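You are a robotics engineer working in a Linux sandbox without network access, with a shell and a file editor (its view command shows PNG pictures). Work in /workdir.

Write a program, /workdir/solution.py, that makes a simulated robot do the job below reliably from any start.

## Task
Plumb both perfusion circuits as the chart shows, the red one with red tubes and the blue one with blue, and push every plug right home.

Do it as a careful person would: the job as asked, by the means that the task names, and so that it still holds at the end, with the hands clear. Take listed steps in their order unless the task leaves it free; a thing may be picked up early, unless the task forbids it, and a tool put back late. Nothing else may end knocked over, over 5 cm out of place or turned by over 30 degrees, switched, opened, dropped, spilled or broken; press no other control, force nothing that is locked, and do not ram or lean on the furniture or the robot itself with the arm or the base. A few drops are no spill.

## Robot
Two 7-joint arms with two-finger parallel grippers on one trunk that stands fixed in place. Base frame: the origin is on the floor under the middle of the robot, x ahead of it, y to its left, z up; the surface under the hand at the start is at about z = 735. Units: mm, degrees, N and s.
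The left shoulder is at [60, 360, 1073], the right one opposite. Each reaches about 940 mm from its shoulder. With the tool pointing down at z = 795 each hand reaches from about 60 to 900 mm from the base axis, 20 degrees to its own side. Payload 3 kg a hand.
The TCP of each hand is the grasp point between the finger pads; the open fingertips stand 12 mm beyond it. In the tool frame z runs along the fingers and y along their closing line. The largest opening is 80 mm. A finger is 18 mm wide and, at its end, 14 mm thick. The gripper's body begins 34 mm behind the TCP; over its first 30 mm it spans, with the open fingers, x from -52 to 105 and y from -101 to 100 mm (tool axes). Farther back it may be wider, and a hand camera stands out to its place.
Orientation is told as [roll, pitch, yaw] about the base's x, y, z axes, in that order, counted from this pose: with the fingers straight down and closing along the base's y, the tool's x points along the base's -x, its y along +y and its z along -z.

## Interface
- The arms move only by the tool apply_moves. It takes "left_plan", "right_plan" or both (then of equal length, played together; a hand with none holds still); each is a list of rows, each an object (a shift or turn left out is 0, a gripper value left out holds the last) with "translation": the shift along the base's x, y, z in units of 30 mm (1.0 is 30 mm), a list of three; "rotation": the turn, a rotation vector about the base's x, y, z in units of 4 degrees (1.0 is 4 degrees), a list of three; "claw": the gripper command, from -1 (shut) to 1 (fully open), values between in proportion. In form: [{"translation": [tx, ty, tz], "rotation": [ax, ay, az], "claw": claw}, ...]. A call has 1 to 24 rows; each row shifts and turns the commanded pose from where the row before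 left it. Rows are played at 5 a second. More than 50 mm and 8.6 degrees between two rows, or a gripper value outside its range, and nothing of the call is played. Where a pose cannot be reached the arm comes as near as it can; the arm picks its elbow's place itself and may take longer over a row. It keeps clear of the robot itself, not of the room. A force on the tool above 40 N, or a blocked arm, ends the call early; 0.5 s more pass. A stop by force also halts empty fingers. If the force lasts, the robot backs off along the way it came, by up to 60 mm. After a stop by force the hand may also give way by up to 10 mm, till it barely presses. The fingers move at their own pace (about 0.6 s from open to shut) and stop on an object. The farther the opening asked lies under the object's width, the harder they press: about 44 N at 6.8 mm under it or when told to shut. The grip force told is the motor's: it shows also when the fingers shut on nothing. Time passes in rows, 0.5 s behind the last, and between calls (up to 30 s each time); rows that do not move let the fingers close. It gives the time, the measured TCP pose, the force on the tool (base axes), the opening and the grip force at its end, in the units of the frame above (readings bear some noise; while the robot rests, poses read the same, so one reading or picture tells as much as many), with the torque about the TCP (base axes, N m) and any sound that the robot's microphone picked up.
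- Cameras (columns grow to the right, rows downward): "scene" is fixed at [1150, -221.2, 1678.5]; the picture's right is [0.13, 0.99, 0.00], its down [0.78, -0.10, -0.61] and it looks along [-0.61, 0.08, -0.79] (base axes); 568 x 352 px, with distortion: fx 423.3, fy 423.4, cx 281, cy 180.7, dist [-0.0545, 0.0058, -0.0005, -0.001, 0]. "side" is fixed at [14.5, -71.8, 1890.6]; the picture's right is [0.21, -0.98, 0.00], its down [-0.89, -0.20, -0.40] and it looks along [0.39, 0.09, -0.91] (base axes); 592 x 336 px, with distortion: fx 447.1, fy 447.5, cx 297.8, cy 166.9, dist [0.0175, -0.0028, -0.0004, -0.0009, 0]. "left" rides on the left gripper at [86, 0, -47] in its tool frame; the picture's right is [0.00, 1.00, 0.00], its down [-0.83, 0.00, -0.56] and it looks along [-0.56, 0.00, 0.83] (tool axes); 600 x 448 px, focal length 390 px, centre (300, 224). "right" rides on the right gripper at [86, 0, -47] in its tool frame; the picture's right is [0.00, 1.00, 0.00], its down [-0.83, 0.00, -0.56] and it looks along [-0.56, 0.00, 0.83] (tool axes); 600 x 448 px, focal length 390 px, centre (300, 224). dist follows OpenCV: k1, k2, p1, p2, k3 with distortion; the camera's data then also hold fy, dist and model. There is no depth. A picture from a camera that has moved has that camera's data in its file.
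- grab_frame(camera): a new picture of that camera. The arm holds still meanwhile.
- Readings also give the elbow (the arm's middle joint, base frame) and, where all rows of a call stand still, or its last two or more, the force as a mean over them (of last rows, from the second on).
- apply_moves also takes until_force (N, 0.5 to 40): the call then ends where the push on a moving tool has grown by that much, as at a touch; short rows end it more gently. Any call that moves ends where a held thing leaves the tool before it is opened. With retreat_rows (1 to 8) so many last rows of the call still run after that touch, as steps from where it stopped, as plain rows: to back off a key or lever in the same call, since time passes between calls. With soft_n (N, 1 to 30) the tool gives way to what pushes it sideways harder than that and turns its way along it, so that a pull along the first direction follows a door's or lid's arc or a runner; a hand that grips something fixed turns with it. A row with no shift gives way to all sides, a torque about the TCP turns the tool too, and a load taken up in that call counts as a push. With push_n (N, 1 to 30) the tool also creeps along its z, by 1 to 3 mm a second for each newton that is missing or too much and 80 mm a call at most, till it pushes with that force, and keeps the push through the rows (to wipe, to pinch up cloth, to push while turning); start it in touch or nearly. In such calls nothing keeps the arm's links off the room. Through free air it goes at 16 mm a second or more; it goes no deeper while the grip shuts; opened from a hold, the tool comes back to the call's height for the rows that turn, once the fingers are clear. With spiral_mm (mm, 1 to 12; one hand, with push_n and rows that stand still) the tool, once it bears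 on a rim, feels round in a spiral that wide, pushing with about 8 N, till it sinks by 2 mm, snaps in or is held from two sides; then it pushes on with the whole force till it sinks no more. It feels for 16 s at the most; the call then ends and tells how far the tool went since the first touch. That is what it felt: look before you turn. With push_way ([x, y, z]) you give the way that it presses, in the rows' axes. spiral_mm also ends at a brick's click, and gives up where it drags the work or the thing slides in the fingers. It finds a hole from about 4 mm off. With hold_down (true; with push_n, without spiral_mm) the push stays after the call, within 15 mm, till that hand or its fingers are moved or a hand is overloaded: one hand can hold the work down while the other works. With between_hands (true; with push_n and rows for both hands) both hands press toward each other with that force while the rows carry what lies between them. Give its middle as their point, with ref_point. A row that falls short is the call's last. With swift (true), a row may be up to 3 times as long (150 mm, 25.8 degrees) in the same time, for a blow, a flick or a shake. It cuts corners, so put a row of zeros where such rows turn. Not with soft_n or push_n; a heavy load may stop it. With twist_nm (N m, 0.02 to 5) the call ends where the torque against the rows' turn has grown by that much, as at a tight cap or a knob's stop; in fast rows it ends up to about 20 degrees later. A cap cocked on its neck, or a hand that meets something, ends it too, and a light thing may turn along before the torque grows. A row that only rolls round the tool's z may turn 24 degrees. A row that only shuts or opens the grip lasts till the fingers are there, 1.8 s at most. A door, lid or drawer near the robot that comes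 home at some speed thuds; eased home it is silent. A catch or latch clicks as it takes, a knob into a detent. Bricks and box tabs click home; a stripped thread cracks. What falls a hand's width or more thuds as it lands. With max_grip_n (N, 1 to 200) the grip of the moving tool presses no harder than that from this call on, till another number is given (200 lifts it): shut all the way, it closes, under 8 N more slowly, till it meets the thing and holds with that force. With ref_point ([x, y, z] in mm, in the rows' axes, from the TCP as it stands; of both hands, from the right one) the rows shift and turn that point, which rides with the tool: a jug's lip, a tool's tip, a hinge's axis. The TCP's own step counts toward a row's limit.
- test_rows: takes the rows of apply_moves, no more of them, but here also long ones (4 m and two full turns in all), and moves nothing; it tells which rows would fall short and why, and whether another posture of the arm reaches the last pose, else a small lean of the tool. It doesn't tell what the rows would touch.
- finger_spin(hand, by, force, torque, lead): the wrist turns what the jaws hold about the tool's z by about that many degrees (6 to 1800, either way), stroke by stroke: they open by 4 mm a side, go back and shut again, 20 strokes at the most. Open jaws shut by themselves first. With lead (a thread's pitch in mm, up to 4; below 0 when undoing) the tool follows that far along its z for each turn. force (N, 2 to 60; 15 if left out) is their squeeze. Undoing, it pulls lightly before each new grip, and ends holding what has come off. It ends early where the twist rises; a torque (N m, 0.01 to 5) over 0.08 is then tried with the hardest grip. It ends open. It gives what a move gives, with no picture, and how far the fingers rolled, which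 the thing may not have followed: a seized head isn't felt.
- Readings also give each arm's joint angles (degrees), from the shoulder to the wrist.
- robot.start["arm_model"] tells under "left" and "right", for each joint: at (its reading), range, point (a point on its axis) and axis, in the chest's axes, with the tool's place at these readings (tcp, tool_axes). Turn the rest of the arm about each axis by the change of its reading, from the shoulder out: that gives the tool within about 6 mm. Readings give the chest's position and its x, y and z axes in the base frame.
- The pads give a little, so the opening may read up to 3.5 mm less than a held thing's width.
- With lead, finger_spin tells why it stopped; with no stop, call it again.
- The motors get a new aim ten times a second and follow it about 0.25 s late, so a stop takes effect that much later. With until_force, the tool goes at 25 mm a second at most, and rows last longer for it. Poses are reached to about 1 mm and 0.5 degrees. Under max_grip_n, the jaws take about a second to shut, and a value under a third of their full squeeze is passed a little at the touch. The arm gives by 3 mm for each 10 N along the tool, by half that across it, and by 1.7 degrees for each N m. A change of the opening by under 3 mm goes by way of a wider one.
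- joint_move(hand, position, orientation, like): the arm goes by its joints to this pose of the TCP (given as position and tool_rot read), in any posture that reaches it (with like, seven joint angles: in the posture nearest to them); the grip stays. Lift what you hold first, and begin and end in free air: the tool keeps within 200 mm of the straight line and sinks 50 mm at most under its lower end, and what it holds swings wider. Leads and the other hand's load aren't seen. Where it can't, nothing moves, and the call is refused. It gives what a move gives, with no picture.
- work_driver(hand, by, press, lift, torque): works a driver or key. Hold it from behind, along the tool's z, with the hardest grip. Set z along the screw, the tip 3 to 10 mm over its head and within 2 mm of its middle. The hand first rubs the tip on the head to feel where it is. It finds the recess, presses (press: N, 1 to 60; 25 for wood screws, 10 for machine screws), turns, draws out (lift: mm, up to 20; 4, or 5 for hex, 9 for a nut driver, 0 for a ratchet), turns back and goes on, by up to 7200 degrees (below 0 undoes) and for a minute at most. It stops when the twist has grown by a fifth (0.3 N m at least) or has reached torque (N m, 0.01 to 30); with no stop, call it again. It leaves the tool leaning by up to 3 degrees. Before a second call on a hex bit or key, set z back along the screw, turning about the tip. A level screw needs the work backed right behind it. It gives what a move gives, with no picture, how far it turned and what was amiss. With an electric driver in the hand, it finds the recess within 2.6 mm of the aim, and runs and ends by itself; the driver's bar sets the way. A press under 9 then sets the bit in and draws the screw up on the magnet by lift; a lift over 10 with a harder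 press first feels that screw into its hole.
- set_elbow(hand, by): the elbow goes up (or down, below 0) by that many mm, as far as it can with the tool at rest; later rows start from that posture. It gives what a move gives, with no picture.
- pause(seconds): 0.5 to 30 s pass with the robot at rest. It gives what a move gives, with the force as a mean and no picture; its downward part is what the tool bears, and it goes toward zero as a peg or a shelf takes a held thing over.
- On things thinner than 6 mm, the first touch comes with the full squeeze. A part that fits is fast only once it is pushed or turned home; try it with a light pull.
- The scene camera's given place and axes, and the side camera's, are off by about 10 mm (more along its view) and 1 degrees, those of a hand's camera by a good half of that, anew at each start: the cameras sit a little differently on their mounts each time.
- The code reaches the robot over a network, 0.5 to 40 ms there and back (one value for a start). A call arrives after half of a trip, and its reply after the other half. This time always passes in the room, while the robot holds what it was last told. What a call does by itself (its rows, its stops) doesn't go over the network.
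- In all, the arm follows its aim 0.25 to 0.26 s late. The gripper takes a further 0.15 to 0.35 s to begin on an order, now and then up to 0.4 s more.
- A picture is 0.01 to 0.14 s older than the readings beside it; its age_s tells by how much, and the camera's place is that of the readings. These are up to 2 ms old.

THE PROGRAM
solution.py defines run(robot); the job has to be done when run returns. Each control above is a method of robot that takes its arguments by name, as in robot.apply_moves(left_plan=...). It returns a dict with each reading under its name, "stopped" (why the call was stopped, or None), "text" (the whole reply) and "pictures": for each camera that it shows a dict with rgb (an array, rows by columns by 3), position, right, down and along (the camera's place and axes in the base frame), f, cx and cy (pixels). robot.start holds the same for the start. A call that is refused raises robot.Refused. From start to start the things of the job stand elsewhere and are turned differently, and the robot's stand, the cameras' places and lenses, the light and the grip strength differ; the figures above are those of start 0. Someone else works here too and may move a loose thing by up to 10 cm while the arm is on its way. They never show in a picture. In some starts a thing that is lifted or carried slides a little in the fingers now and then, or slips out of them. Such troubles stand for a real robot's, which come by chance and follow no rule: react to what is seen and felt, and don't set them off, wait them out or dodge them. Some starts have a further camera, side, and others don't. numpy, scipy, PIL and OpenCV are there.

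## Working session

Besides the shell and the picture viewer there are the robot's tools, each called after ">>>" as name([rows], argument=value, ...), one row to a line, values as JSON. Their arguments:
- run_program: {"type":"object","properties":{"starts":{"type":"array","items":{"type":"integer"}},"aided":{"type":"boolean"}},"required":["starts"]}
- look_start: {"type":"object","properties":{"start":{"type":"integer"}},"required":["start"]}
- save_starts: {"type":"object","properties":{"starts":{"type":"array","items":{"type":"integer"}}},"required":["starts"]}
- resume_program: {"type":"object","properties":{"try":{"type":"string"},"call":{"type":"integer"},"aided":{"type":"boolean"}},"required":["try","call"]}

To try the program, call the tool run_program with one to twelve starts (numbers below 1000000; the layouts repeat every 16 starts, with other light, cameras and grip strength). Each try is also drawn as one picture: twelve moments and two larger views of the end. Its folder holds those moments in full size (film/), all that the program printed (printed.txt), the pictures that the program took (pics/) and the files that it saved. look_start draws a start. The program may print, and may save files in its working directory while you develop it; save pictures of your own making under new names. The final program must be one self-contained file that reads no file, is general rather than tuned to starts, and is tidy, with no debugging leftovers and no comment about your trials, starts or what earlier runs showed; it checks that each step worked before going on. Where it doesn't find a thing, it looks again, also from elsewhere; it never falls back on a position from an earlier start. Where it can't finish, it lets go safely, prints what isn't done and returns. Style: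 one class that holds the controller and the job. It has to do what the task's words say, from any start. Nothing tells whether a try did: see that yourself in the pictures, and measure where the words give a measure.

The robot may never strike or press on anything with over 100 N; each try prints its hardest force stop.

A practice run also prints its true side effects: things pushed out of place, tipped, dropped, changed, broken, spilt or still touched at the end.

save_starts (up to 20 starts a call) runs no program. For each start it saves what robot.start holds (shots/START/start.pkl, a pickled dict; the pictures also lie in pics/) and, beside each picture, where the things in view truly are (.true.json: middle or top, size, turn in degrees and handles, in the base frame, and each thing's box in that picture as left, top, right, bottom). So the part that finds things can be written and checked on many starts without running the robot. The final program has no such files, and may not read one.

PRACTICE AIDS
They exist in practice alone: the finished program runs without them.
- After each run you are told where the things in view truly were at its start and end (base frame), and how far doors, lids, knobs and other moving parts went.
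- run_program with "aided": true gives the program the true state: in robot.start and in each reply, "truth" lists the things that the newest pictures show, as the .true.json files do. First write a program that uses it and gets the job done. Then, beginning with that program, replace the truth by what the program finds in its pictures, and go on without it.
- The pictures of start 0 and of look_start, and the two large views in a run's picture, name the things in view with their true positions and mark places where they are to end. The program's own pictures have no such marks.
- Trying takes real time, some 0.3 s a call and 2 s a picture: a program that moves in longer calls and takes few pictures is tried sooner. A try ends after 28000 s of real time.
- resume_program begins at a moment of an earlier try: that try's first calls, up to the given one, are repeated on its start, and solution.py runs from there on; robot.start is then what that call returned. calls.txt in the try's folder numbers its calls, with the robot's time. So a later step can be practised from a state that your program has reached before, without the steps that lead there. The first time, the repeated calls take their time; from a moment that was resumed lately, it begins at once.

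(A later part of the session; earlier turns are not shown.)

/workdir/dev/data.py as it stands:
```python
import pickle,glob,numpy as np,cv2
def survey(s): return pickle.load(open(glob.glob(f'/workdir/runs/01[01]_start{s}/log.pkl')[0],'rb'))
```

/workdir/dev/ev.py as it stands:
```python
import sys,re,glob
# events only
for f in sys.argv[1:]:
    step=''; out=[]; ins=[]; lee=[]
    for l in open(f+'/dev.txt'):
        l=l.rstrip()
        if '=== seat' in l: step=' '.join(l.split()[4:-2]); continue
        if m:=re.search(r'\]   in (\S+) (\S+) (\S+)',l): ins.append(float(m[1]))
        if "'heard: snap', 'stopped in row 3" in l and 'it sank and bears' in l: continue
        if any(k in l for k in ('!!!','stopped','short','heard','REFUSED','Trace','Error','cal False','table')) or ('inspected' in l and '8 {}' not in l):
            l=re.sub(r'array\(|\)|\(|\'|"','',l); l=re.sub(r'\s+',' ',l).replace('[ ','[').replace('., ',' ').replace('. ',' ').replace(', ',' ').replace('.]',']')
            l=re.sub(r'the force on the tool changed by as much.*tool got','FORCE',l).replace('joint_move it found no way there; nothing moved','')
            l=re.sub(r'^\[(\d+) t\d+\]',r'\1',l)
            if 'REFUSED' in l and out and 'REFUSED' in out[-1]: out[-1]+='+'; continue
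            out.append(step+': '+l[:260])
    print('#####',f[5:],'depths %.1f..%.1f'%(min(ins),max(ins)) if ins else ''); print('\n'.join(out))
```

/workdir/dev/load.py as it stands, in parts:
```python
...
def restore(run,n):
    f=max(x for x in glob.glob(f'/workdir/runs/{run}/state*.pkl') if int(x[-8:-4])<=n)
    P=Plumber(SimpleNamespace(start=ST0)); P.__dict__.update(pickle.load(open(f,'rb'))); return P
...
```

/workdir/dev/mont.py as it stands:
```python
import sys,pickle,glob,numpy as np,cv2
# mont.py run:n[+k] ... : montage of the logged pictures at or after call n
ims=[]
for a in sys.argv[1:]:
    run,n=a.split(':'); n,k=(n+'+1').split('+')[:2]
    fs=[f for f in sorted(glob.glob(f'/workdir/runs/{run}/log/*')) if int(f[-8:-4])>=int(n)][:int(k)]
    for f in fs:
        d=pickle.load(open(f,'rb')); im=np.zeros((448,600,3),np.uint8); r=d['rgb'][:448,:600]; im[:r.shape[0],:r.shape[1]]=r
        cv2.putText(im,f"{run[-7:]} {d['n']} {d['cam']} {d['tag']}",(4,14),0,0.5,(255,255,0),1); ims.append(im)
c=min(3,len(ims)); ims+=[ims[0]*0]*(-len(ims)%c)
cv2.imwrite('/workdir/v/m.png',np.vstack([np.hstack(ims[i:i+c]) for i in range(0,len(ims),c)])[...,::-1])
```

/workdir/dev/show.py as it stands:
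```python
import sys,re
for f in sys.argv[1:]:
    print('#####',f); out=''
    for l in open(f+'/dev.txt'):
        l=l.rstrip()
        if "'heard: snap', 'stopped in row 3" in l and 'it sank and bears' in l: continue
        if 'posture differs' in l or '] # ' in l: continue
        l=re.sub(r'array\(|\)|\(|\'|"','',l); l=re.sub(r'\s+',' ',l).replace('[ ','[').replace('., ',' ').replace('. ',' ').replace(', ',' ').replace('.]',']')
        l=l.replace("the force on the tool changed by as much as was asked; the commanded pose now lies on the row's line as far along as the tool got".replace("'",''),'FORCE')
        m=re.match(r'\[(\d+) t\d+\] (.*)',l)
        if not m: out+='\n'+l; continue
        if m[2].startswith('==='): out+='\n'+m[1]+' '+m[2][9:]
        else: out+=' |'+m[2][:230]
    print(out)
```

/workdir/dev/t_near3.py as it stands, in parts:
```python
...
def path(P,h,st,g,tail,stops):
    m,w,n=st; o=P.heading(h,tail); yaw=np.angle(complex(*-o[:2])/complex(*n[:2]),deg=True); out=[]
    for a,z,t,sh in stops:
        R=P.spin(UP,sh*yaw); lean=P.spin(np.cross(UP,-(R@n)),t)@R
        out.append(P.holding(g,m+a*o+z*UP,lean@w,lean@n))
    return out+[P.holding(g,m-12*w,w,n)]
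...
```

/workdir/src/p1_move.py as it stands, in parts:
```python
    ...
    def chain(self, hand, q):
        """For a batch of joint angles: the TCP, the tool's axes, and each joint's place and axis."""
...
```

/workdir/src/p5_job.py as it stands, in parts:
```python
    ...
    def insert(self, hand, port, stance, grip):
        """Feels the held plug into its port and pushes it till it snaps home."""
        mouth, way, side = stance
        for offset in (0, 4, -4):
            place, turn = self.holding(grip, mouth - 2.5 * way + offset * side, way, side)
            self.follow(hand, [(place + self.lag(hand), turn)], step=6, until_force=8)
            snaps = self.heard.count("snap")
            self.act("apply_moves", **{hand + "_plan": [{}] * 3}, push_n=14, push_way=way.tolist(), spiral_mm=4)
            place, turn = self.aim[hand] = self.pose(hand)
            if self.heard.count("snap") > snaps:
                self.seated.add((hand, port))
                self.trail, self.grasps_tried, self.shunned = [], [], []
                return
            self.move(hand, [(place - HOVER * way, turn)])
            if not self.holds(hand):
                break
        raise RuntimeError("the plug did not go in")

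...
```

>>> run_program(starts=[64,65,69,72,73,74,77,78])

```text
start 64: the program ran to its end; ended at 1118 s after 621 calls; force stops 0; side effects: none; picture: runs/022_start64/film.png
truly, at the start (base frame, mm): red tube middle [598.0, 163.0, 739.0]; red plug middle [468.0, 158.0, 741.0], turned -88.0 degrees; red plug middle [729.0, 172.0, 741.0], turned -86.0 degrees; red tube middle [458.0, 194.0, 739.0]; red plug middle [328.0, 205.0, 741.0], turned -91.0 degrees; red plug middle [586.0, 169.0, 741.0], turned -104.0 degrees; red tube middle [551.0, 247.0, 739.0]; red plug middle [420.0, 254.0, 741.0], turned -97.0 degrees; red plug middle [680.0, 260.0, 741.0], turned -79.0 degrees; red tube middle [474.0, 347.0, 739.0]; red plug middle [353.0, 398.0, 741.0], turned -113.0 degrees; red plug middle [595.0, 297.0, 741.0], turned -113.0 degrees; blue tube middle [448.0, -388.0, 739.0]; blue plug middle [318.0, -384.0, 741.0], turned -87.0 degrees; blue plug middle [578.0, -407.0, 741.0], turned -100.0 degrees; blue tube middle [552.0, -399.0, 739.0]
truly, at the end (base frame, mm): red tube middle [458.0, 57.0, 873.0]; red plug middle [410.0, 46.0, 784.0], turned -57.0 degrees; red plug middle [505.0, 85.0, 830.0], turned 2.0 degrees; red tube middle [586.0, 38.0, 836.0]; red plug middle [603.0, -11.0, 785.0], turned 90.0 degrees; red plug middle [635.0, 85.0, 830.0], turned 4.0 degrees; red tube middle [525.0, -76.0, 793.0]; red plug middle [603.0, -59.0, 785.0], turned 91.0 degrees; red plug middle [495.0, -70.0, 792.0], turned 90.0 degrees; red tube middle [467.0, -38.0, 840.0]; red plug middle [495.0, -26.0, 792.0], turned -110.0 degrees; red plug middle [410.0, -10.0, 784.0], turned 135.0 degrees; blue tube middle [585.0, -237.0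, 836.0]; blue plug middle [603.0, -189.0, 785.0], turned 90.0 degrees; blue plug middle [635.0, -285.0, 830.0], turned 172.0 degrees; blue tube middle [523.0, -124.0, 824.0]
Both circuits are plumbed and every plug is home.
seated 16 calls 621

start 65: the program ran to its end; ended at 1253 s after 671 calls; force stops 0; side effects: none; picture: runs/022_start65/film.png
truly, at the start (base frame, mm): red tube middle [671.0, 246.0, 740.0]; red plug middle [552.0, 192.0, 742.0], turned -66.0 degrees; red plug middle [791.0, 300.0, 741.0], turned -65.0 degrees; red tube middle [718.0, 274.0, 740.0]; red plug middle [592.0, 241.0, 746.0], turned -72.0 degrees; red plug middle [847.0, 297.0, 741.0], turned -82.0 degrees; red tube middle [609.0, 271.0, 739.0]; red plug middle [479.0, 288.0, 741.0], turned -97.0 degrees; red plug middle [739.0, 254.0, 741.0], turned -97.0 degrees; red tube middle [641.0, 232.0, 739.0]; red plug middle [511.0, 250.0, 741.0], turned -97.0 degrees; red plug middle [771.0, 216.0, 741.0], turned -96.0 degrees; blue tube middle [684.0, -350.0, 739.0]; blue plug middle [561.0, -305.0, 741.0], turned -109.0 degrees; blue plug middle [807.0, -394.0, 741.0], turned -109.0 degrees; blue tube middle [706.0, -356.0, 740.0]
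truly, at the end (base frame, mm): red tube middle [623.0, -27.0, 826.0]; red plug middle [595.0, -20.0, 792.0], turned -103.0 degrees; red plug middle [703.0, -9.0, 785.0], turned -90.0 degrees; red tube middle [558.0, 105.0, 873.0]; red plug middle [510.0, 96.0, 785.0], turned -147.0 degrees; red plug middle [605.0, 135.0, 830.0], turned 65.0 degrees; red tube middle [683.0, 89.0, 835.0]; red plug middle [703.0, 39.0, 785.0], turned 89.0 degrees; red plug middle [735.0, 135.0, 830.0], turned 5.0 degrees; red tube middle [566.0, 11.0, 834.0]; red plug middle [510.0, 40.0, 784.0], turned -29.0 degrees; red plug middle [595.0, 24.0, 792.0], turned 80.0 degrees; blue tube middle [568.0, -111.0, 838.0]; blue plug middle [510.0, -140.0, 784.0], turned -148.0 degrees; blue plug middle [595.0, -124.0, 792.0], turned 95.0 degrees; blue tube middle [556.0, -210.0, 874.0]
red TRAP IN: the arm was stopped on its way
red TRAP IN: the arm was stopped on its way
red TRAP IN: something is in the fingers' way
Both circuits are plumbed and every plug is home.
seated 16 calls 671

start 69: the program ran to its end; ended at 1097 s after 600 calls; force stops 0; side effects: none; picture: runs/022_start69/film.png
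truly, at the start (base frame, mm): red tube middle [501.0, 175.0, 739.0]; red plug middle [370.0, 188.0, 741.0], turned -96.0 degrees; red plug middle [631.0, 162.0, 741.0], turned -96.0 degrees; red tube middle [575.0, 265.0, 740.0]; red plug middle [467.0, 191.0, 741.0], turned -56.0 degrees; red plug middle [684.0, 339.0, 741.0], turned -56.0 degrees; red tube middle [616.0, 258.0, 739.0]; red plug middle [491.0, 299.0, 741.0], turned -108.0 degrees; red plug middle [742.0, 223.0, 741.0], turned -103.0 degrees; red tube middle [515.0, 363.0, 739.0]; red plug middle [397.0, 305.0, 741.0], turned -64.0 degrees; red plug middle [632.0, 420.0, 741.0], turned -64.0 degrees; blue tube middle [560.0, -415.0, 739.0]; blue plug middle [434.0, -381.0, 741.0], turned -105.0 degrees; blue plug middle [687.0, -449.0, 741.0], turned -105.0 degrees; blue tube middle [608.0, -454.0, 739.0]
truly, at the end (base frame, mm): red tube middle [585.0, 37.0, 836.0]; red plug middle [603.0, -11.0, 785.0], turned 89.0 degrees; red plug middle [635.0, 85.0, 830.0], turned 9.0 degrees; red tube middle [524.0, -77.0, 793.0]; red plug middle [603.0, -59.0, 785.0], turned 91.0 degrees; red plug middle [495.0, -70.0, 792.0], turned 90.0 degrees; red tube middle [458.0, 58.0, 873.0]; red plug middle [410.0, 46.0, 784.0], turned -58.0 degrees; red plug middle [505.0, 85.0, 830.0], turned -3.0 degrees; red tube middle [467.0, -38.0, 837.0]; red plug middle [410.0, -10.0, 784.0], turned -27.0 degrees; red plug middle [495.0, -26.0, 792.0], turned 74.0 degrees; blue tube middle [466.0, -160.0, 837.0]; blue plug middle [410.0, -190.0, 784.0], turned -151.0 degrees; blue plug middle [495.0, -174.0, 792.0], turned 95.0 degrees; blue tube middle [460.0, -258.0, 873.0]
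Both circuits are plumbed and every plug is home.
seated 16 calls 600

start 72: the program ran to its end; ended at 1076 s after 593 calls; force stops 0; side effects: none; picture: runs/022_start72/film.png
truly, at the start (base frame, mm): red tube middle [603.0, 268.0, 739.0]; red plug middle [478.0, 307.0, 741.0], turned -108.0 degrees; red plug middle [728.0, 229.0, 741.0], turned -107.0 degrees; red tube middle [538.0, 241.0, 739.0]; red plug middle [409.0, 262.0, 741.0], turned -105.0 degrees; red plug middle [668.0, 233.0, 741.0], turned -93.0 degrees; red tube middle [582.0, 306.0, 739.0]; red plug middle [456.0, 271.0, 741.0], turned -74.0 degrees; red plug middle [710.0, 335.0, 741.0], turned -79.0 degrees; red tube middle [537.0, 352.0, 739.0]; red plug middle [407.0, 335.0, 741.0], turned -83.0 degrees; red plug middle [667.0, 369.0, 741.0], turned -83.0 degrees; blue tube middle [668.0, -332.0, 739.0]; blue plug middle [540.0, -304.0, 741.0], turned -102.0 degrees; blue plug middle [796.0, -360.0, 741.0], turned -102.0 degrees; blue tube middle [543.0, -365.0, 739.0]
truly, at the end (base frame, mm): red tube middle [508.0, 108.0, 873.0]; red plug middle [555.0, 135.0, 830.0], turned 175.0 degrees; red plug middle [460.0, 96.0, 784.0], turned 126.0 degrees; red tube middle [574.0, -27.0, 795.0]; red plug middle [653.0, -9.0, 785.0], turned 90.0 degrees; red plug middle [545.0, -20.0, 792.0], turned 90.0 degrees; red tube middle [516.0, 12.0, 837.0]; red plug middle [460.0, 40.0, 784.0], turned -30.0 degrees; red plug middle [545.0, 24.0, 792.0], turned 80.0 degrees; red tube middle [635.0, 87.0, 835.0]; red plug middle [653.0, 39.0, 785.0], turned 91.0 degrees; red plug middle [685.0, 135.0, 830.0], turned 6.0 degrees; blue tube middle [516.0, -112.0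, 838.0]; blue plug middle [460.0, -140.0, 784.0], turned -152.0 degrees; blue plug middle [545.0, -124.0, 792.0], turned 95.0 degrees; blue tube middle [635.0, -186.0, 836.0]
Both circuits are plumbed and every plug is home.
seated 16 calls 593

start 73: the program ran to its end; ended at 1758 s after 746 calls; force stops 0; side effects: none; picture: runs/022_start73/film.png
truly, at the start (base frame, mm): red tube middle [696.0, 199.0, 739.0]; red plug middle [566.0, 186.0, 741.0], turned -85.0 degrees; red plug middle [827.0, 212.0, 741.0], turned -85.0 degrees; red tube middle [648.0, 205.0, 740.0]; red plug middle [517.0, 217.0, 741.0], turned -95.0 degrees; red plug middle [778.0, 194.0, 742.0], turned -95.0 degrees; red tube middle [623.0, 257.0, 740.0]; red plug middle [492.0, 264.0, 741.0], turned -93.0 degrees; red plug middle [754.0, 250.0, 742.0], turned -93.0 degrees; red tube middle [714.0, 262.0, 739.0]; red plug middle [587.0, 230.0, 741.0], turned -78.0 degrees; red plug middle [841.0, 294.0, 741.0], turned -76.0 degrees; blue tube middle [712.0, -417.0, 739.0]; blue plug middle [584.0, -441.0, 741.0], turned -73.0 degrees; blue plug middle [842.0, -413.0, 741.0], turned -92.0 degrees; blue tube middle [657.0, -427.0, 739.0]
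truly, at the end (base frame, mm): red tube middle [689.0, 256.0, 739.0]; red plug middle [567.0, 304.0, 741.0], turned -110.0 degrees; red plug middle [811.0, 208.0, 741.0], turned -111.0 degrees; red tube middle [624.0, -72.0, 799.0]; red plug middle [703.0, -59.0, 785.0], turned 90.0 degrees; red plug middle [595.0, -70.0, 792.0], turned 90.0 degrees; red tube middle [684.0, 37.0, 835.0]; red plug middle [703.0, -11.0, 785.0], turned 90.0 degrees; red plug middle [735.0, 85.0, 830.0], turned 7.0 degrees; red tube middle [721.0, 288.0, 739.0]; red plug middle [591.0, 308.0, 741.0], turned -103.0 degrees; red plug middle [851.0, 284.0, 741.0], turned -88.0 degrees; blue tube middle [559.0, -259.0, 873.0]; blue plug middle [510.0, -246.0, 784.0], turned -123.0 degrees; blue plug middle [605.0, -285.0, 830.0], turned 179.0 degrees; blue tube middle [567.0, -161.0, 838.0]
red CHIP IN: something is in the fingers' way
red CHIP IN: something is in the fingers' way
red CHIP IN: something is in the fingers' way
red CHIP IN: something is in the fingers' way
red CHIP IN: something is in the fingers' way
red CHIP IN: something is in the fingers' way
red CHIP IN: something is in the fingers' way
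red CHIP IN: something is in the fingers' way
red CHIP IN: something is in the fingers' way
red CHIP OUT: something is in the fingers' way
red CHIP OUT: something is in the fingers' way
red CHIP OUT: something is in the fingers' way
red CHIP OUT: something is in the fingers' way
red CHIP OUT: something is in the fingers' way
red CHIP OUT: something is in the fingers' way
red CHIP OUT: something is in the fingers' way
red CHIP OUT: something is in the fingers' way
red CHIP OUT: something is in the fingers' way
red CHIP OUT: something is in the fingers' way
Not done: red CHIP IN, red TRAP OUT, red CHIP OUT, red WASTE
seated 12 calls 746

start 74: the program ran to its end; ended at 1092 s after 614 calls; force stops 0; side effects: none; picture: runs/022_start74/film.png
truly, at the start (base frame, mm): red tube middle [535.0, 273.0, 739.0]; red plug middle [405.0, 261.0, 741.0], turned -85.0 degrees; red plug middle [666.0, 286.0, 741.0], turned -85.0 degrees; red tube middle [614.0, 338.0, 739.0]; red plug middle [486.0, 309.0, 741.0], turned -75.0 degrees; red plug middle [743.0, 355.0, 741.0], turned -86.0 degrees; red tube middle [535.0, 354.0, 739.0]; red plug middle [405.0, 341.0, 741.0], turned -82.0 degrees; red plug middle [666.0, 364.0, 741.0], turned -84.0 degrees; red tube middle [605.0, 449.0, 739.0]; red plug middle [480.0, 486.0, 741.0], turned -107.0 degrees; red plug middle [731.0, 411.0, 741.0], turned -107.0 degrees; blue tube middle [631.0, -279.0, 739.0]; blue plug middle [503.0, -253.0, 741.0], turned -103.0 degrees; blue plug middle [761.0, -297.0, 741.0], turned -95.0 degrees; blue tube middle [582.0, -309.0, 739.0]
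truly, at the end (base frame, mm): red tube middle [634.0, 137.0, 836.0]; red plug middle [653.0, 89.0, 785.0], turned 90.0 degrees; red plug middle [685.0, 185.0, 830.0], turned 6.0 degrees; red tube middle [516.0, 62.0, 836.0]; red plug middle [460.0, 90.0, 784.0], turned -30.0 degrees; red plug middle [545.0, 74.0, 792.0], turned 79.0 degrees; red tube middle [574.0, 23.0, 793.0]; red plug middle [653.0, 41.0, 785.0], turned 91.0 degrees; red plug middle [545.0, 30.0, 792.0], turned 90.0 degrees; red tube middle [508.0, 157.0, 873.0]; red plug middle [555.0, 185.0, 830.0], turned -179.0 degrees; red plug middle [460.0, 146.0, 784.0], turned 125.0 degrees; blue tube middle [518.0, -61.0, 838.0]; blue plug middle [460.0, -90.0, 784.0], turned -147.0 degrees; blue plug middle [545.0, -74.0, 792.0], turned 94.0 degrees; blue tube middle [634.0, -137.0, 837.0]
Both circuits are plumbed and every plug is home.
seated 16 calls 614

start 77: the program ran to its end; ended at 1059 s after 589 calls; force stops 0; side effects: none; picture: runs/022_start77/film.png
truly, at the start (base frame, mm): red tube middle [594.0, 212.0, 739.0]; red plug middle [463.0, 219.0, 741.0], turned -93.0 degrees; red plug middle [725.0, 204.0, 741.0], turned -93.0 degrees; red tube middle [660.0, 262.0, 739.0]; red plug middle [529.0, 276.0, 741.0], turned -96.0 degrees; red plug middle [790.0, 247.0, 741.0], turned -96.0 degrees; red tube middle [628.0, 356.0, 739.0]; red plug middle [497.0, 345.0, 741.0], turned -84.0 degrees; red plug middle [758.0, 369.0, 741.0], turned -83.0 degrees; red tube middle [563.0, 341.0, 740.0]; red plug middle [438.0, 305.0, 741.0], turned -74.0 degrees; red plug middle [689.0, 379.0, 742.0], turned -73.0 degrees; blue tube middle [559.0, -315.0, 739.0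]; blue plug middle [429.0, -331.0, 741.0], turned -83.0 degrees; blue plug middle [689.0, -299.0, 741.0], turned -83.0 degrees; blue tube middle [619.0, -404.0, 739.0]
truly, at the end (base frame, mm): red tube middle [574.0, -25.0, 792.0]; red plug middle [653.0, -9.0, 785.0], turned 91.0 degrees; red plug middle [545.0, -20.0, 792.0], turned 92.0 degrees; red tube middle [508.0, 108.0, 873.0]; red plug middle [460.0, 96.0, 784.0], turned -58.0 degrees; red plug middle [555.0, 135.0, 830.0], turned -5.0 degrees; red tube middle [515.0, 8.0, 830.0]; red plug middle [545.0, 24.0, 792.0], turned -127.0 degrees; red plug middle [460.0, 40.0, 784.0], turned 149.0 degrees; red tube middle [635.0, 85.0, 836.0]; red plug middle [653.0, 39.0, 785.0], turned 91.0 degrees; red plug middle [685.0, 135.0, 830.0], turned 5.0 degrees; blue tube middle [634.0, -186.0, 836.0]; blue plug middle [653.0, -139.0, 785.0], turned 90.0 degrees; blue plug middle [685.0, -235.0, 830.0], turned 179.0 degrees; blue tube middle [517.0, -111.0, 837.0]
Both circuits are plumbed and every plug is home.
seated 16 calls 589

start 78: the program ran to its end; ended at 1076 s after 605 calls; force stops 0; side effects: none; picture: runs/022_start78/film.png
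truly, at the start (base frame, mm): red tube middle [584.0, 248.0, 739.0]; red plug middle [455.0, 225.0, 741.0], turned -80.0 degrees; red plug middle [713.0, 270.0, 741.0], turned -80.0 degrees; red tube middle [638.0, 237.0, 740.0]; red plug middle [508.0, 255.0, 741.0], turned -98.0 degrees; red plug middle [768.0, 219.0, 741.0], turned -98.0 degrees; red tube middle [559.0, 345.0, 739.0]; red plug middle [430.0, 318.0, 741.0], turned -78.0 degrees; red plug middle [687.0, 373.0, 741.0], turned -78.0 degrees; red tube middle [496.0, 271.0, 743.0]; red plug middle [378.0, 328.0, 741.0], turned -114.0 degrees; red plug middle [611.0, 209.0, 742.0], turned -120.0 degrees; blue tube middle [503.0, -329.0, 739.0]; blue plug middle [372.0, -332.0, 741.0], turned -89.0 degrees; blue plug middle [634.0, -327.0, 741.0], turned -89.0 degrees; blue tube middle [586.0, -390.0, 741.0]
truly, at the end (base frame, mm): red tube middle [467.0, 12.0, 836.0]; red plug middle [410.0, 40.0, 784.0], turned -33.0 degrees; red plug middle [495.0, 24.0, 792.0], turned 85.0 degrees; red tube middle [458.0, 107.0, 873.0]; red plug middle [410.0, 96.0, 784.0], turned -59.0 degrees; red plug middle [505.0, 135.0, 830.0], turned 0.0 degrees; red tube middle [527.0, -30.0, 791.0]; red plug middle [603.0, -9.0, 785.0], turned 90.0 degrees; red plug middle [495.0, -20.0, 792.0], turned 90.0 degrees; red tube middle [584.0, 86.0, 837.0]; red plug middle [603.0, 39.0, 785.0], turned 90.0 degrees; red plug middle [635.0, 135.0, 830.0], turned 8.0 degrees; blue tube middle [584.0, -187.0, 835.0]; blue plug middle [603.0, -139.0, 785.0], turned 90.0 degrees; blue plug middle [635.0, -235.0, 830.0], turned 172.0 degrees; blue tube middle [459.0, -210.0, 874.0]
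Both circuits are plumbed and every plug is home.
seated 16 calls 605
```

```bash
cd /workdir; python3 dev/ev.py runs/022_start{64,65,69,72,74,77,78}; python3 dev/show.py runs/022_start73 | grep 'l CHIP' | sed -E 's/ cpu [0-9]+//; s/\|plan [0-9]+ [0-9]+s lay[^|]*//g; s/apply_moves //g; s/ left hand: FORCE//g; s/setback something is in the fingers way//' | cut -c1-330 | head -6; python3 dev/show.py runs/022_start65 | grep -E 'l TRAP IN|l PUMP OUT' | cut -c1-300
```

```text
##### 022_start64 depths 6.5..9.1
r PUMP IN #1: 118 apply_moves [stopped in row 2 right hand: FORCE]
r PUMP IN #1: 118 short [-9.6 -0.4 2.8] [134 -58 -116 137 -135 68 -77] [-0.1 -1.6 4.8]
l CHIP OUT #1: 434 plan 16 0s !!! sweep [-49 244 18] 22 lean25 lee26
l CHIP OUT #2: 448 plan 16 0s !!! sweep [-50 260 14] 112 lean0 lee29
##### 022_start65 depths 6.7..9.4
l TRAP IN #1: 221 joint_move [the right forearm leant on something up to 53 N stopped right hand: the arm was blocked; the commanded pose is now the measured one]
l TRAP IN #1: 221 !!! setback the arm was stopped on its way w 23.3
l TRAP IN #2: 226 joint_move [the right forearm leant on something up to 37 N hardest press of base trunk or arm so far: 31 N stopped right hand: the arm was blocked forearm on something outside; the commanded pose is now the measured one]
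l TRAP IN #2: 226 !!! setback the arm was stopped on its way w 23.3
l TRAP IN #3: 244 apply_moves [hardest press of base trunk or arm so far: 31 N stopped in row 5 left hand: FORCE]
l TRAP IN #3: 244 short [1.8 -0.5 6.7] [39 36 0 115 13 47 22] [-1.2 0.7 0.9]
l TRAP IN #3: 244 !!! setback something is in the fingers way w 23.3
l TRAP IN #4: 278 apply_moves [the left tool went since the first touch: [-0.1 -0.2 -6.0] heard: snap hardest press of base trunk or arm so far: 31 N stopped in row 3 left hand: it sank and bears again or is held from two sides; the commanded pose is now the measured one]
r TRAP IN #1: 312 apply_moves [the right tool went since the first touch: [2.9 -0.2 -7.9] heard: snap hardest press of base trunk or arm so far: 31 N stopped in row 3 right hand: it sank and bears again or is held from two sides; the commanded pose is now the measured one]
l CHIP IN #1: 345 apply_moves [the left tool went since the first touch: [-0.2 -0.8 -6.2] heard: snap hardest press of base trunk or arm so far: 31 N stopped in row 3 left hand: it sank and bears again or is held from two sides; the commanded pose is now the measured one]
l TRAP OUT #1: 378 apply_moves [the left tool went since the first touch: [-0.2 0.0 -6.0] heard: snap hardest press of base trunk or arm so far: 31 N stopped in row 3 left hand: it sank and bears again or is held from two sides; the commanded pose is now the measured one]
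r CHIP IN #1: 388 plan 16 0s !!! sweep [-57 241 15] 38 lean10 lee39
r CHIP IN #1: 392 apply_moves [hardest press of base trunk or arm so far: 31 N stopped in row 11 right hand: FORCE]
r CHIP IN #1: 392 short [1 -0.9 6.6] [1 30 7 132 22 18 -104] [-0.2 -0.8 -0.4]
r CHIP IN #1: 393 apply_moves [hardest press of base trunk or arm so far: 31 N stopped in row 14 right hand: FORCE]
r CHIP IN #1: 393 short [-0.6 3 2.6] [-3 30 6 131 21 20 -108] [0.3 0.3 -0.5]
r CHIP IN #2: 402 plan 16 0s !!! sweep [-60 265 14] 112 lean0 lee38
r CHIP IN #3: 440 apply_moves [the right tool went since the first touch: [-0.2 0.0 -5.8] heard: snap hardest press of base trunk or arm so far: 31 N stopped in row 3 right hand: it sank and bears again or is held from two sides; the commanded pose is now the measured one]
r TRAP OUT #1: 474 apply_moves [the right tool went since the first touch: [1.1 -2.3 -7.7] heard: snap hardest press of base trunk or arm so far: 31 N stopped in row 3 right hand: it sank and bears again or is held from two sides; the commanded pose is now the measured one]
l CHIP OUT #1: 485 table
l CHIP OUT #1: 497 table
l CHIP OUT #2: 539 apply_moves [the left tool went since the first touch: [3.0 1.4 -7.3] heard: snap hardest press of base trunk or arm so far: 31 N stopped in row 3 left hand: it sank and bears again or is held from two sides; the commanded pose is now the measured one]
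l WASTE #1: 572 apply_moves [the left tool went since the first touch: [0.0 0.6 -5.3] heard: snap hardest press of base trunk or arm so far: 31 N stopped in row 3 left hand: it sank and bears again or is held from two sides; the commanded pose is now the measured one]
r CHIP OUT #1: 606 apply_moves [the right tool went since the first touch: [-0.7 -1.5 -7.6] heard: snap hardest press of base trunk or arm so far: 31 N stopped in row 3 right hand: it sank and bears again or is held from two sides; the commanded pose is now the measured one]
r WASTE #1: 638 apply_moves [the right tool went since the first touch: [0.0 -0.3 -6.0] heard: snap hardest press of base trunk or arm so far: 31 N stopped in row 3 right hand: it sank and bears again or is held from two sides; the commanded pose is now the measured one]
##### 022_start69 depths 6.8..9.3

##### 022_start72 depths 7.0..8.9

##### 022_start74 depths 7.1..9.2
r CHIP IN #1: 358 plan 16 0s !!! sweep [-66 238 15] 117 lean0 lee30
r CHIP IN #1: 362 apply_moves [stopped in row 10 right hand: FORCE]
r CHIP IN #1: 362 short [0.6 0.9 7.1] [10 26 4 141 -8 13 -69] [0.4 -0.3 0.4]
r CHIP IN #1: 363 apply_moves [stopped in row 9 right hand: FORCE]
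r CHIP IN #1: 363 short [-19.3 96.1 -0.5] [7 26 4 141 -8 13 -71] [-0.4 -0.5 0.4]
r CHIP IN #2: 372 plan 16 0s !!! sweep [-61 256 15] 112 lean0 lee30
l WASTE #1: 495 short [1.7 2.3 -3.3] [10 23 -6 143 -23 8 -69] [-0.5 -0.3 -0.1]
##### 022_start77 depths 6.5..10.8

##### 022_start78 depths 7.9..9.8
l CHIP IN #1: 297 plan 16 0s !!! sweep [-61 259 14] 112 lean0 lee23
285 l CHIP IN #1 |plugs 3 3 |plan 24 3s [-71 275 6] sl50 sk30 c16 p0 lee14 |plan 16 0s !!! sweep [-50 269 14] 112 lean0 lee46
302 l CHIP IN #2 |plugs 3 4 |plan 0 0s None |plan 0 0s None |plan 180 7s [-42 410 6] sl70 sk0 c11 p0 lee25 |plan 5 0s None |plan 150 7s [-67 404 6] sl62 sk15 c12 p0 lee11 |plan 5 0s None |plan 120 16s [-60 417 7] sl55 sk-30 c51 p0 lee25 |plan 0 0s None |[stopped in row 4] |short [3.7 -4.2 9 ] [17 41 -4 107 -21 62 -20] [1.1 -0.8 
318 l CHIP IN #3 |plugs 3 5 |plan 0 0s None |plan 0 0s None |plan 180 7s [-68 404 6] sl62 sk15 c15 p0 lee8 |plan 5 0s None |plan 150 5s [-43 409 6] sl70 sk0 c15 p0 lee27 |plan 5 0s None |plan 120 18s [-61 417 7] sl55 sk-30 c57 p0 lee25 |plan 16 0s None |[stopped in row 4] |short [4.6 -4.8 9.7] [20 41 -6 107 -21 62 -23] [-0.5 -0.
334 l CHIP IN #4 |plugs 3 4 |plan 0 0s None |plan 0 0s None |plan 180 9s [-68 404 6] sl62 sk15 c18 p0 lee12 |plan 5 0s None |plan 150 9s [-43 409 6] sl70 sk0 c19 p0 lee26 |plan 5 0s None |plan 120 19s [-61 417 7] sl55 sk-30 c63 p0 lee26 |plan 16 0s None |[stopped in row 4] |short [5.2 -4.1 9.1] [18 41 -4 107 -22 62 -21] [1.0 0.1
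350 l CHIP IN #5 |plugs 3 5 |plan 0 0s None |plan 0 0s None |plan 180 7s [-69 404 6] sl62 sk15 c21 p0 lee14 |plan 5 0s None |plan 150 7s [-69 404 6] sl70 sk15 c22 p0 lee37 |plan 5 0s None |plan 120 19s [-62 417 7] sl55 sk-30 c71 p0 lee28 |plan 16 0s None |[stopped in row 4] |short [3.4 -5.3 9.5] [18 41 -4 108 -22 62 -22] [0.6 0.
366 l CHIP IN #6 |plugs 3 4 |plan 0 0s None |plan 0 0s None |plan 180 11s [-70 404 6] sl62 sk15 c24 p0 lee15 |plan 5 0s None |plan 150 10s [-70 404 6] sl70 sk15 c25 p0 lee38 |plan 5 0s None |plan 120 20s [-63 417 7] sl55 sk-30 c78 p0 lee28 |plan 16 0s None |[stopped in row 4] |short [3.3 -4.5 8.7] [20 41 -7 108 -20 61 -21] [-0.1
152 l PUMP OUT #1 cpu 61 |plugs 3 6 |plan 0 0s None |plan 0 0s None |plan 138 0s [175 323 7] sl62 sk0 c3 p45 lee16 |plan 3 0s lay0 9 -35 1 lee29 |picked 0.94 w 11.3 |plan 3 0s lay0 9 -35 1 lee29 |in 9.4 -0.6 0.7 w 11.2
220 l TRAP IN #1 cpu 85 |joint_move [the right forearm leant on something up to 53 N stopped right hand: the arm was blocked; the commanded pose is now the measured one] |!!! setback the arm was stopped on its way w 23.3 |apply_moves [the right forearm leant on something up to 24 N] |apply_moves [th
225 l TRAP IN #2 cpu 85 |joint_move [the right forearm leant on something up to 37 N hardest press of base trunk or arm so far: 31 N stopped right hand: the arm was blocked forearm on something outside; the commanded pose is now the measured one] |!!! setback the arm was stopped on its way w 23.3 |a
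230 l TRAP IN #3 cpu 85 |joint_move [hardest press of base trunk or arm so far: 31 N] |joint_move [hardest press of base trunk or arm so far: 31 N] |joint_move [hardest press of base trunk or arm so far: 31 N] |joint_move [hardest press of base trunk or arm so far: 31 N] |joint_move [hardest press o
248 l TRAP IN #4 cpu 98 |joint_move [hardest press of base trunk or arm so far: 31 N] |joint_move [hardest press of base trunk or arm so far: 31 N] |joint_move [hardest press of base trunk or arm so far: 31 N] |plugs 3 2 |tube [-190 63 2] 1.00/0.85 |plan 144 0s [-190 63 2] sl45 sk0 c4 p st-0 lee22 |
```

```bash
cd /workdir; sed -i "s/^        l=l.rstrip()$/        l=re.sub(r\"'hardest press[^']*',? ?\",'',l.rstrip())/" dev/ev.py dev/show.py; sed -n '214,232p' runs/022_start65/calls.txt | tr '\n' ';'; grep -n "^\[2[12][0-9] " runs/022_start65/dev.txt | cut -c1-250 | head -12; python3 - <<'E'
import sys; sys.path.insert(0,'/workdir/dev')
from load import *
P=restore('022_start65',220); print(P.origin)
for f in sorted(glob.glob('/workdir/runs/022_start65/log/02[0-3]*')):
    d=pickle.load(open(f,'rb')); s=d['state']; print(d['n'],d['cam'],np.round(s['right_position']),np.round(s['right_joint angles']),np.round(s['right_elbow']),np.round(s['left_position']),np.round(s['left_elbow']))
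E
python3 dev/mont.py 022_start65:222+2 022_start65:227+1 022_start73:297+3
```

```text
214 406.1 s joint_move;215 406.9 s joint_move;216 407.2 s grab_frame;217 408.3 s apply_moves;218 412.1 s apply_moves;219 413.2 s apply_moves;220 416.4 s apply_moves;221 418.8 s joint_move;222 419.1 s grab_frame;223 419.4 s grab_frame;224 420.9 s apply_moves;225 424.4 s apply_moves;226 426.1 s joint_move;227 426.4 s grab_frame;228 426.7 s grab_frame;229 428.3 s apply_moves;230 430.7 s apply_moves;231 433.0 s joint_move;232 435.1 s joint_move;63:[218 t412]     apply_moves ['the right tool went since the first touch: [7.8, -0.7, 0.0]', 'heard: snap', 'stopped in row 3 (right hand): it sank and bears again, or is held from two sides; the commanded pose is now the measured one']
64:[218 t412]   in 8.4 -0.9 0.5 w 11.6
65:[220 t416] === seat l TRAP IN #1 cpu 85
66:[221 t419]     joint_move ['the right forearm leant on something, up to 53 N', 'stopped (right hand): the arm was blocked; the commanded pose is now the measured one']
67:[221 t419]     posture differs [ 86.6 -57.7 -66.2 126.  -55.9  68.2 -76.5] [ 61.4 -55.6 -50.8 132.2 -42.   70.7 -63.2]
68:[221 t419] !!! setback the arm was stopped on its way w 23.3
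69:[224 t421]     apply_moves ['the right forearm leant on something, up to 24 N']
70:[225 t424]     apply_moves ['the right forearm leant on something, up to 25 N']
71:[225 t424] === seat l TRAP IN #2 cpu 85
72:[226 t426]     joint_move ['the right forearm leant on something, up to 37 N', 'hardest press of base, trunk or arm so far: 31 N', 'stopped (right hand): the arm was blocked (forearm on something outside); the commanded pose is now the measured on
73:[226 t426]     posture differs [ 84.7 -54.6 -66.1 126.3 -53.2  66.  -78. ] [ 36.5 -54.6 -35.  139.6 -29.5  73.3 -46. ]
74:[226 t426] !!! setback the arm was stopped on its way w 23.3
[625.6 -49.2 735.4]
202 right [ 782. -480.  752.] [ 32.  69. -48.  93. 127.  38.  79.] [ 360. -246. 1131.] [ 330.  351. 1130.] [-152.  364. 1324.]
216 right [670. -90. 795.] [ 148.  -67. -119.  113. -133.   54.  -75.] [ 360. -462. 1156.] [ 330.  351. 1130.] [-150.  368. 1325.]
222 scene [ 590. -337. 1143.] [ 87. -58. -66. 126. -56.  68. -76.] [ 117. -611. 1271.] [ 330.  352. 1130.] [-150.  369. 1322.]
223 left [ 590. -337. 1143.] [ 87. -58. -66. 126. -56.  68. -76.] [ 117. -611. 1271.] [ 330.  352. 1130.] [-150.  369. 1322.]
227 scene [ 589. -338. 1143.] [ 85. -55. -66. 126. -53.  66. -78.] [ 114. -604. 1282.] [ 429.  346. 1231.] [ -49.  365. 1382.]
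228 left [ 589. -338. 1143.] [ 85. -55. -66. 126. -53.  66. -78.] [ 114. -604. 1282.] [ 429.  346. 1231.] [ -49.  365. 1382.]
234 left [ 330. -450. 1130.] [-20. -52.   1. 153.   1.  78. -19.] [-126. -293. 1337.] [475.  57. 961.] [ 147.  298. 1384.]
236 left [ 330. -450. 1130.] [-20. -52.   1. 153.   1.  78. -19.] [-126. -293. 1337.] [458. -29. 966.] [ 158.  280. 1374.]
238 left [ 330. -449. 1130.] [-20. -52.   1. 153.   1.  78. -19.] [-126. -293. 1337.] [484.   2. 968.] [ 143.  286. 1380.]
```

View /workdir/v/m.png

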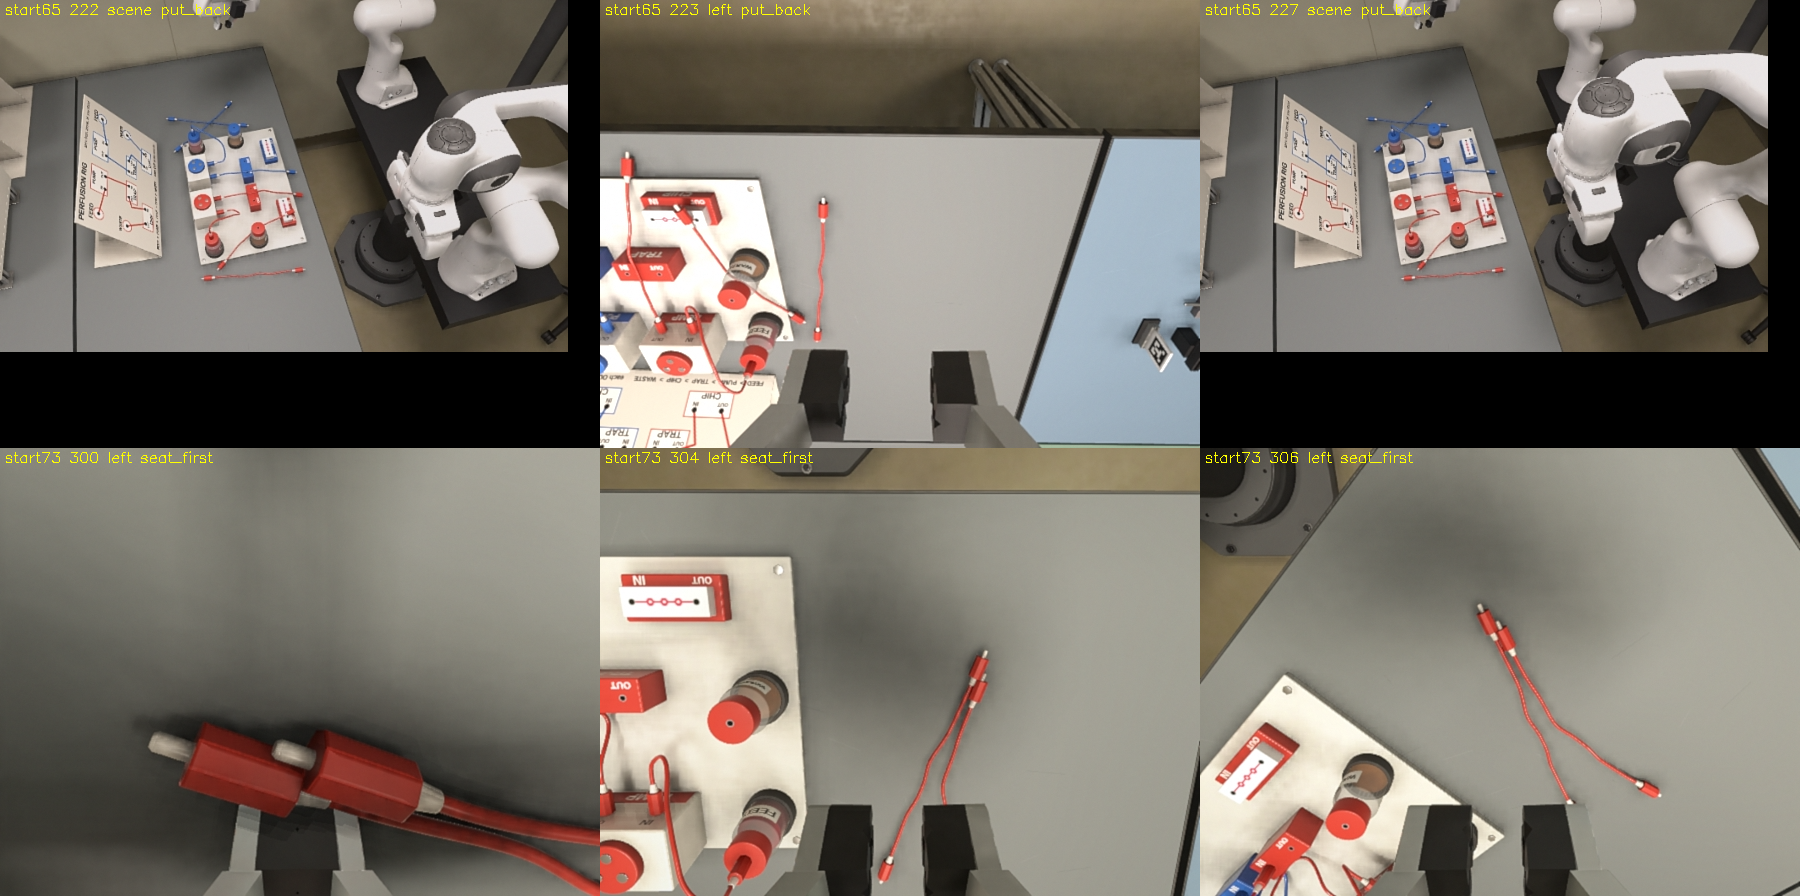

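```bash
cd /workdir; python3 dev/show.py runs/022_start65 | grep -E 'l PUMP|l CHIP' | sed -E 's/ cpu [0-9]+//; s/\|plan 0 0s None //g; s/\|(joint_move|apply_moves) \[\] ?//g' | cut -c1-330; python3 - <<'E'
import sys; sys.path.insert(0,'/workdir/dev')
from load import *
P=restore('022_start65',220)
for q in ([86.6,-57.7,-66.2,126.,-55.9,68.2,-76.5],[84.7,-54.6,-66.1,126.3,-53.2,66.,-78.]):
    t,R,J,A=P.chain('right',np.array([q])); print(J[0,2:6]-P.origin); print(np.round(A[0,2:6],2).tolist())
t,R,J,A=P.chain('right',np.array([[0,0,0,90,0,90,0.]])); print(J[0],np.round(A[0],2).tolist())
E
ls runs/022_start65/log | head -40 | tr '\n' ' '
```

```text
25 l PUMP IN #1 |plugs 3 8 |plan 342 2s [-161 340 6] sl45 sk0 c0 p0 lee37 |plan 3 0s lay15 0 -35 1 lee28 |picked 0.87 w 11.8 |plan 3 0s lay15 0 -35 1 lee27 |in 9.3 -1.5 0.6 w 11.8
152 l PUMP OUT #1 |plugs 3 6 |plan 138 0s [175 323 7] sl62 sk0 c3 p45 lee16 |plan 3 0s lay0 9 -35 1 lee29 |picked 0.94 w 11.3 |plan 3 0s lay0 9 -35 1 lee29 |in 9.4 -0.6 0.7 w 11.2
314 l CHIP IN #1 |plugs 3 4 |plan 66 1s [-129 301 6] sl62 sk0 c3 p0 lee43 |plan 5 0s None |plan 51 1s [-129 301 6] sl70 sk0 c5 p0 lee41 |plan 5 0s None |plan 36 1s [-127 306 6] sl50 sk-15 c8 p0 lee20 |plan 5 0s lay-60 95 45 1 lee19 |picked 0.82 w 11.7 |plan 5 0s lay-60 95 45 1 lee18 |in 9.3 -0.1 0.1 w 11.7 
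476 l CHIP OUT #1 |plugs 3 2 |plan 15 1s [-145 132 54] sl70 sk0 c14 p0 lee41 |plan 7 0s None |plan 6 2s [-145 137 54] sl62 sk-15 c19 p0 lee15 |plan 7 0s None |plan 3 1s None |plan 16 0s None |table |plan 72 1s [-145 132 54] sl80 sk0 c16 p25 lee15 |plan 16 0s lay420 0 -30 1 lee28 |picked 0.58 w 11.3 |table |plan 16 0s lay420 0 -3
506 l CHIP OUT #2 |plugs 3 2 |plan 180 4s [128 421 6] sl55 sk0 c2 p25 lee17 |plan 7 0s lay-33 95 45 1 lee20 |picked 0.89 w 11.7 |plan 7 0s lay-33 95 45 1 lee20 |in 7.9 -3.1 0.1 w 11.6 
[[-581.6 -577.2  506.6]
 [-505.2 -564.   534.7]
 [-164.5 -372.   572.3]
 [-164.5 -372.   572.3]]
[[-0.05, -0.84, 0.53], [-0.37, 0.51, 0.77], [0.78, 0.63, -0.04], [-0.63, 0.77, -0.09]]
[[-589.5 -567.1  520.8]
 [-512.6 -554.8  548. ]
 [-166.5 -370.8  573.2]
 [-166.5 -370.8  573.2]]
[[-0.08, -0.81, 0.58], [-0.35, 0.56, 0.75], [0.8, 0.6, -0.08], [-0.61, 0.79, -0.08]]
[[  59.9 -359.8 1073.1]
 [  59.9 -359.8 1073.1]
 [  59.9 -359.8 1389.1]
 [ 142.4 -359.8 1389.2]
 [ 526.4 -359.8 1471.7]
 [ 526.4 -359.8 1471.7]
 [ 614.4 -359.8 1364.7]] [[0.0, 0.0, 1.0], [-0.0, 1.0, 0.0], [-0.0, 0.0, 1.0], [-0.0, 1.0, 0.0], [1.0, 0.0, 0.0], [-0.0, 1.0, 0.0], [-0.0, 0.0, -1.0]]
0005.pkl 0006.pkl 0007.pkl 0010.pkl 0012.pkl 0014.pkl 0016.pkl 0019.pkl 0021.pkl 0023.pkl 0025.pkl 0028.pkl 0030.pkl 0032.pkl 0036.pkl 0040.pkl 0052.pkl 0058.pkl 0060.pkl 0062.pkl 0066.pkl 0070.pkl 0084.pkl 0092.pkl 0094.pkl 0096.pkl 0100.pkl 0104.pkl 0116.pkl 0122.pkl 0124.pkl 0126.pkl 0130.pkl 0134.pkl 0148.pkl 0156.pkl 0158.pkl 0160.pkl 0164.pkl 0168.pkl 
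```

```bash
cd /workdir; python3 dev/mont.py 022_start65:30 022_start65:158 022_start65:168
```

```text
(no output)
```

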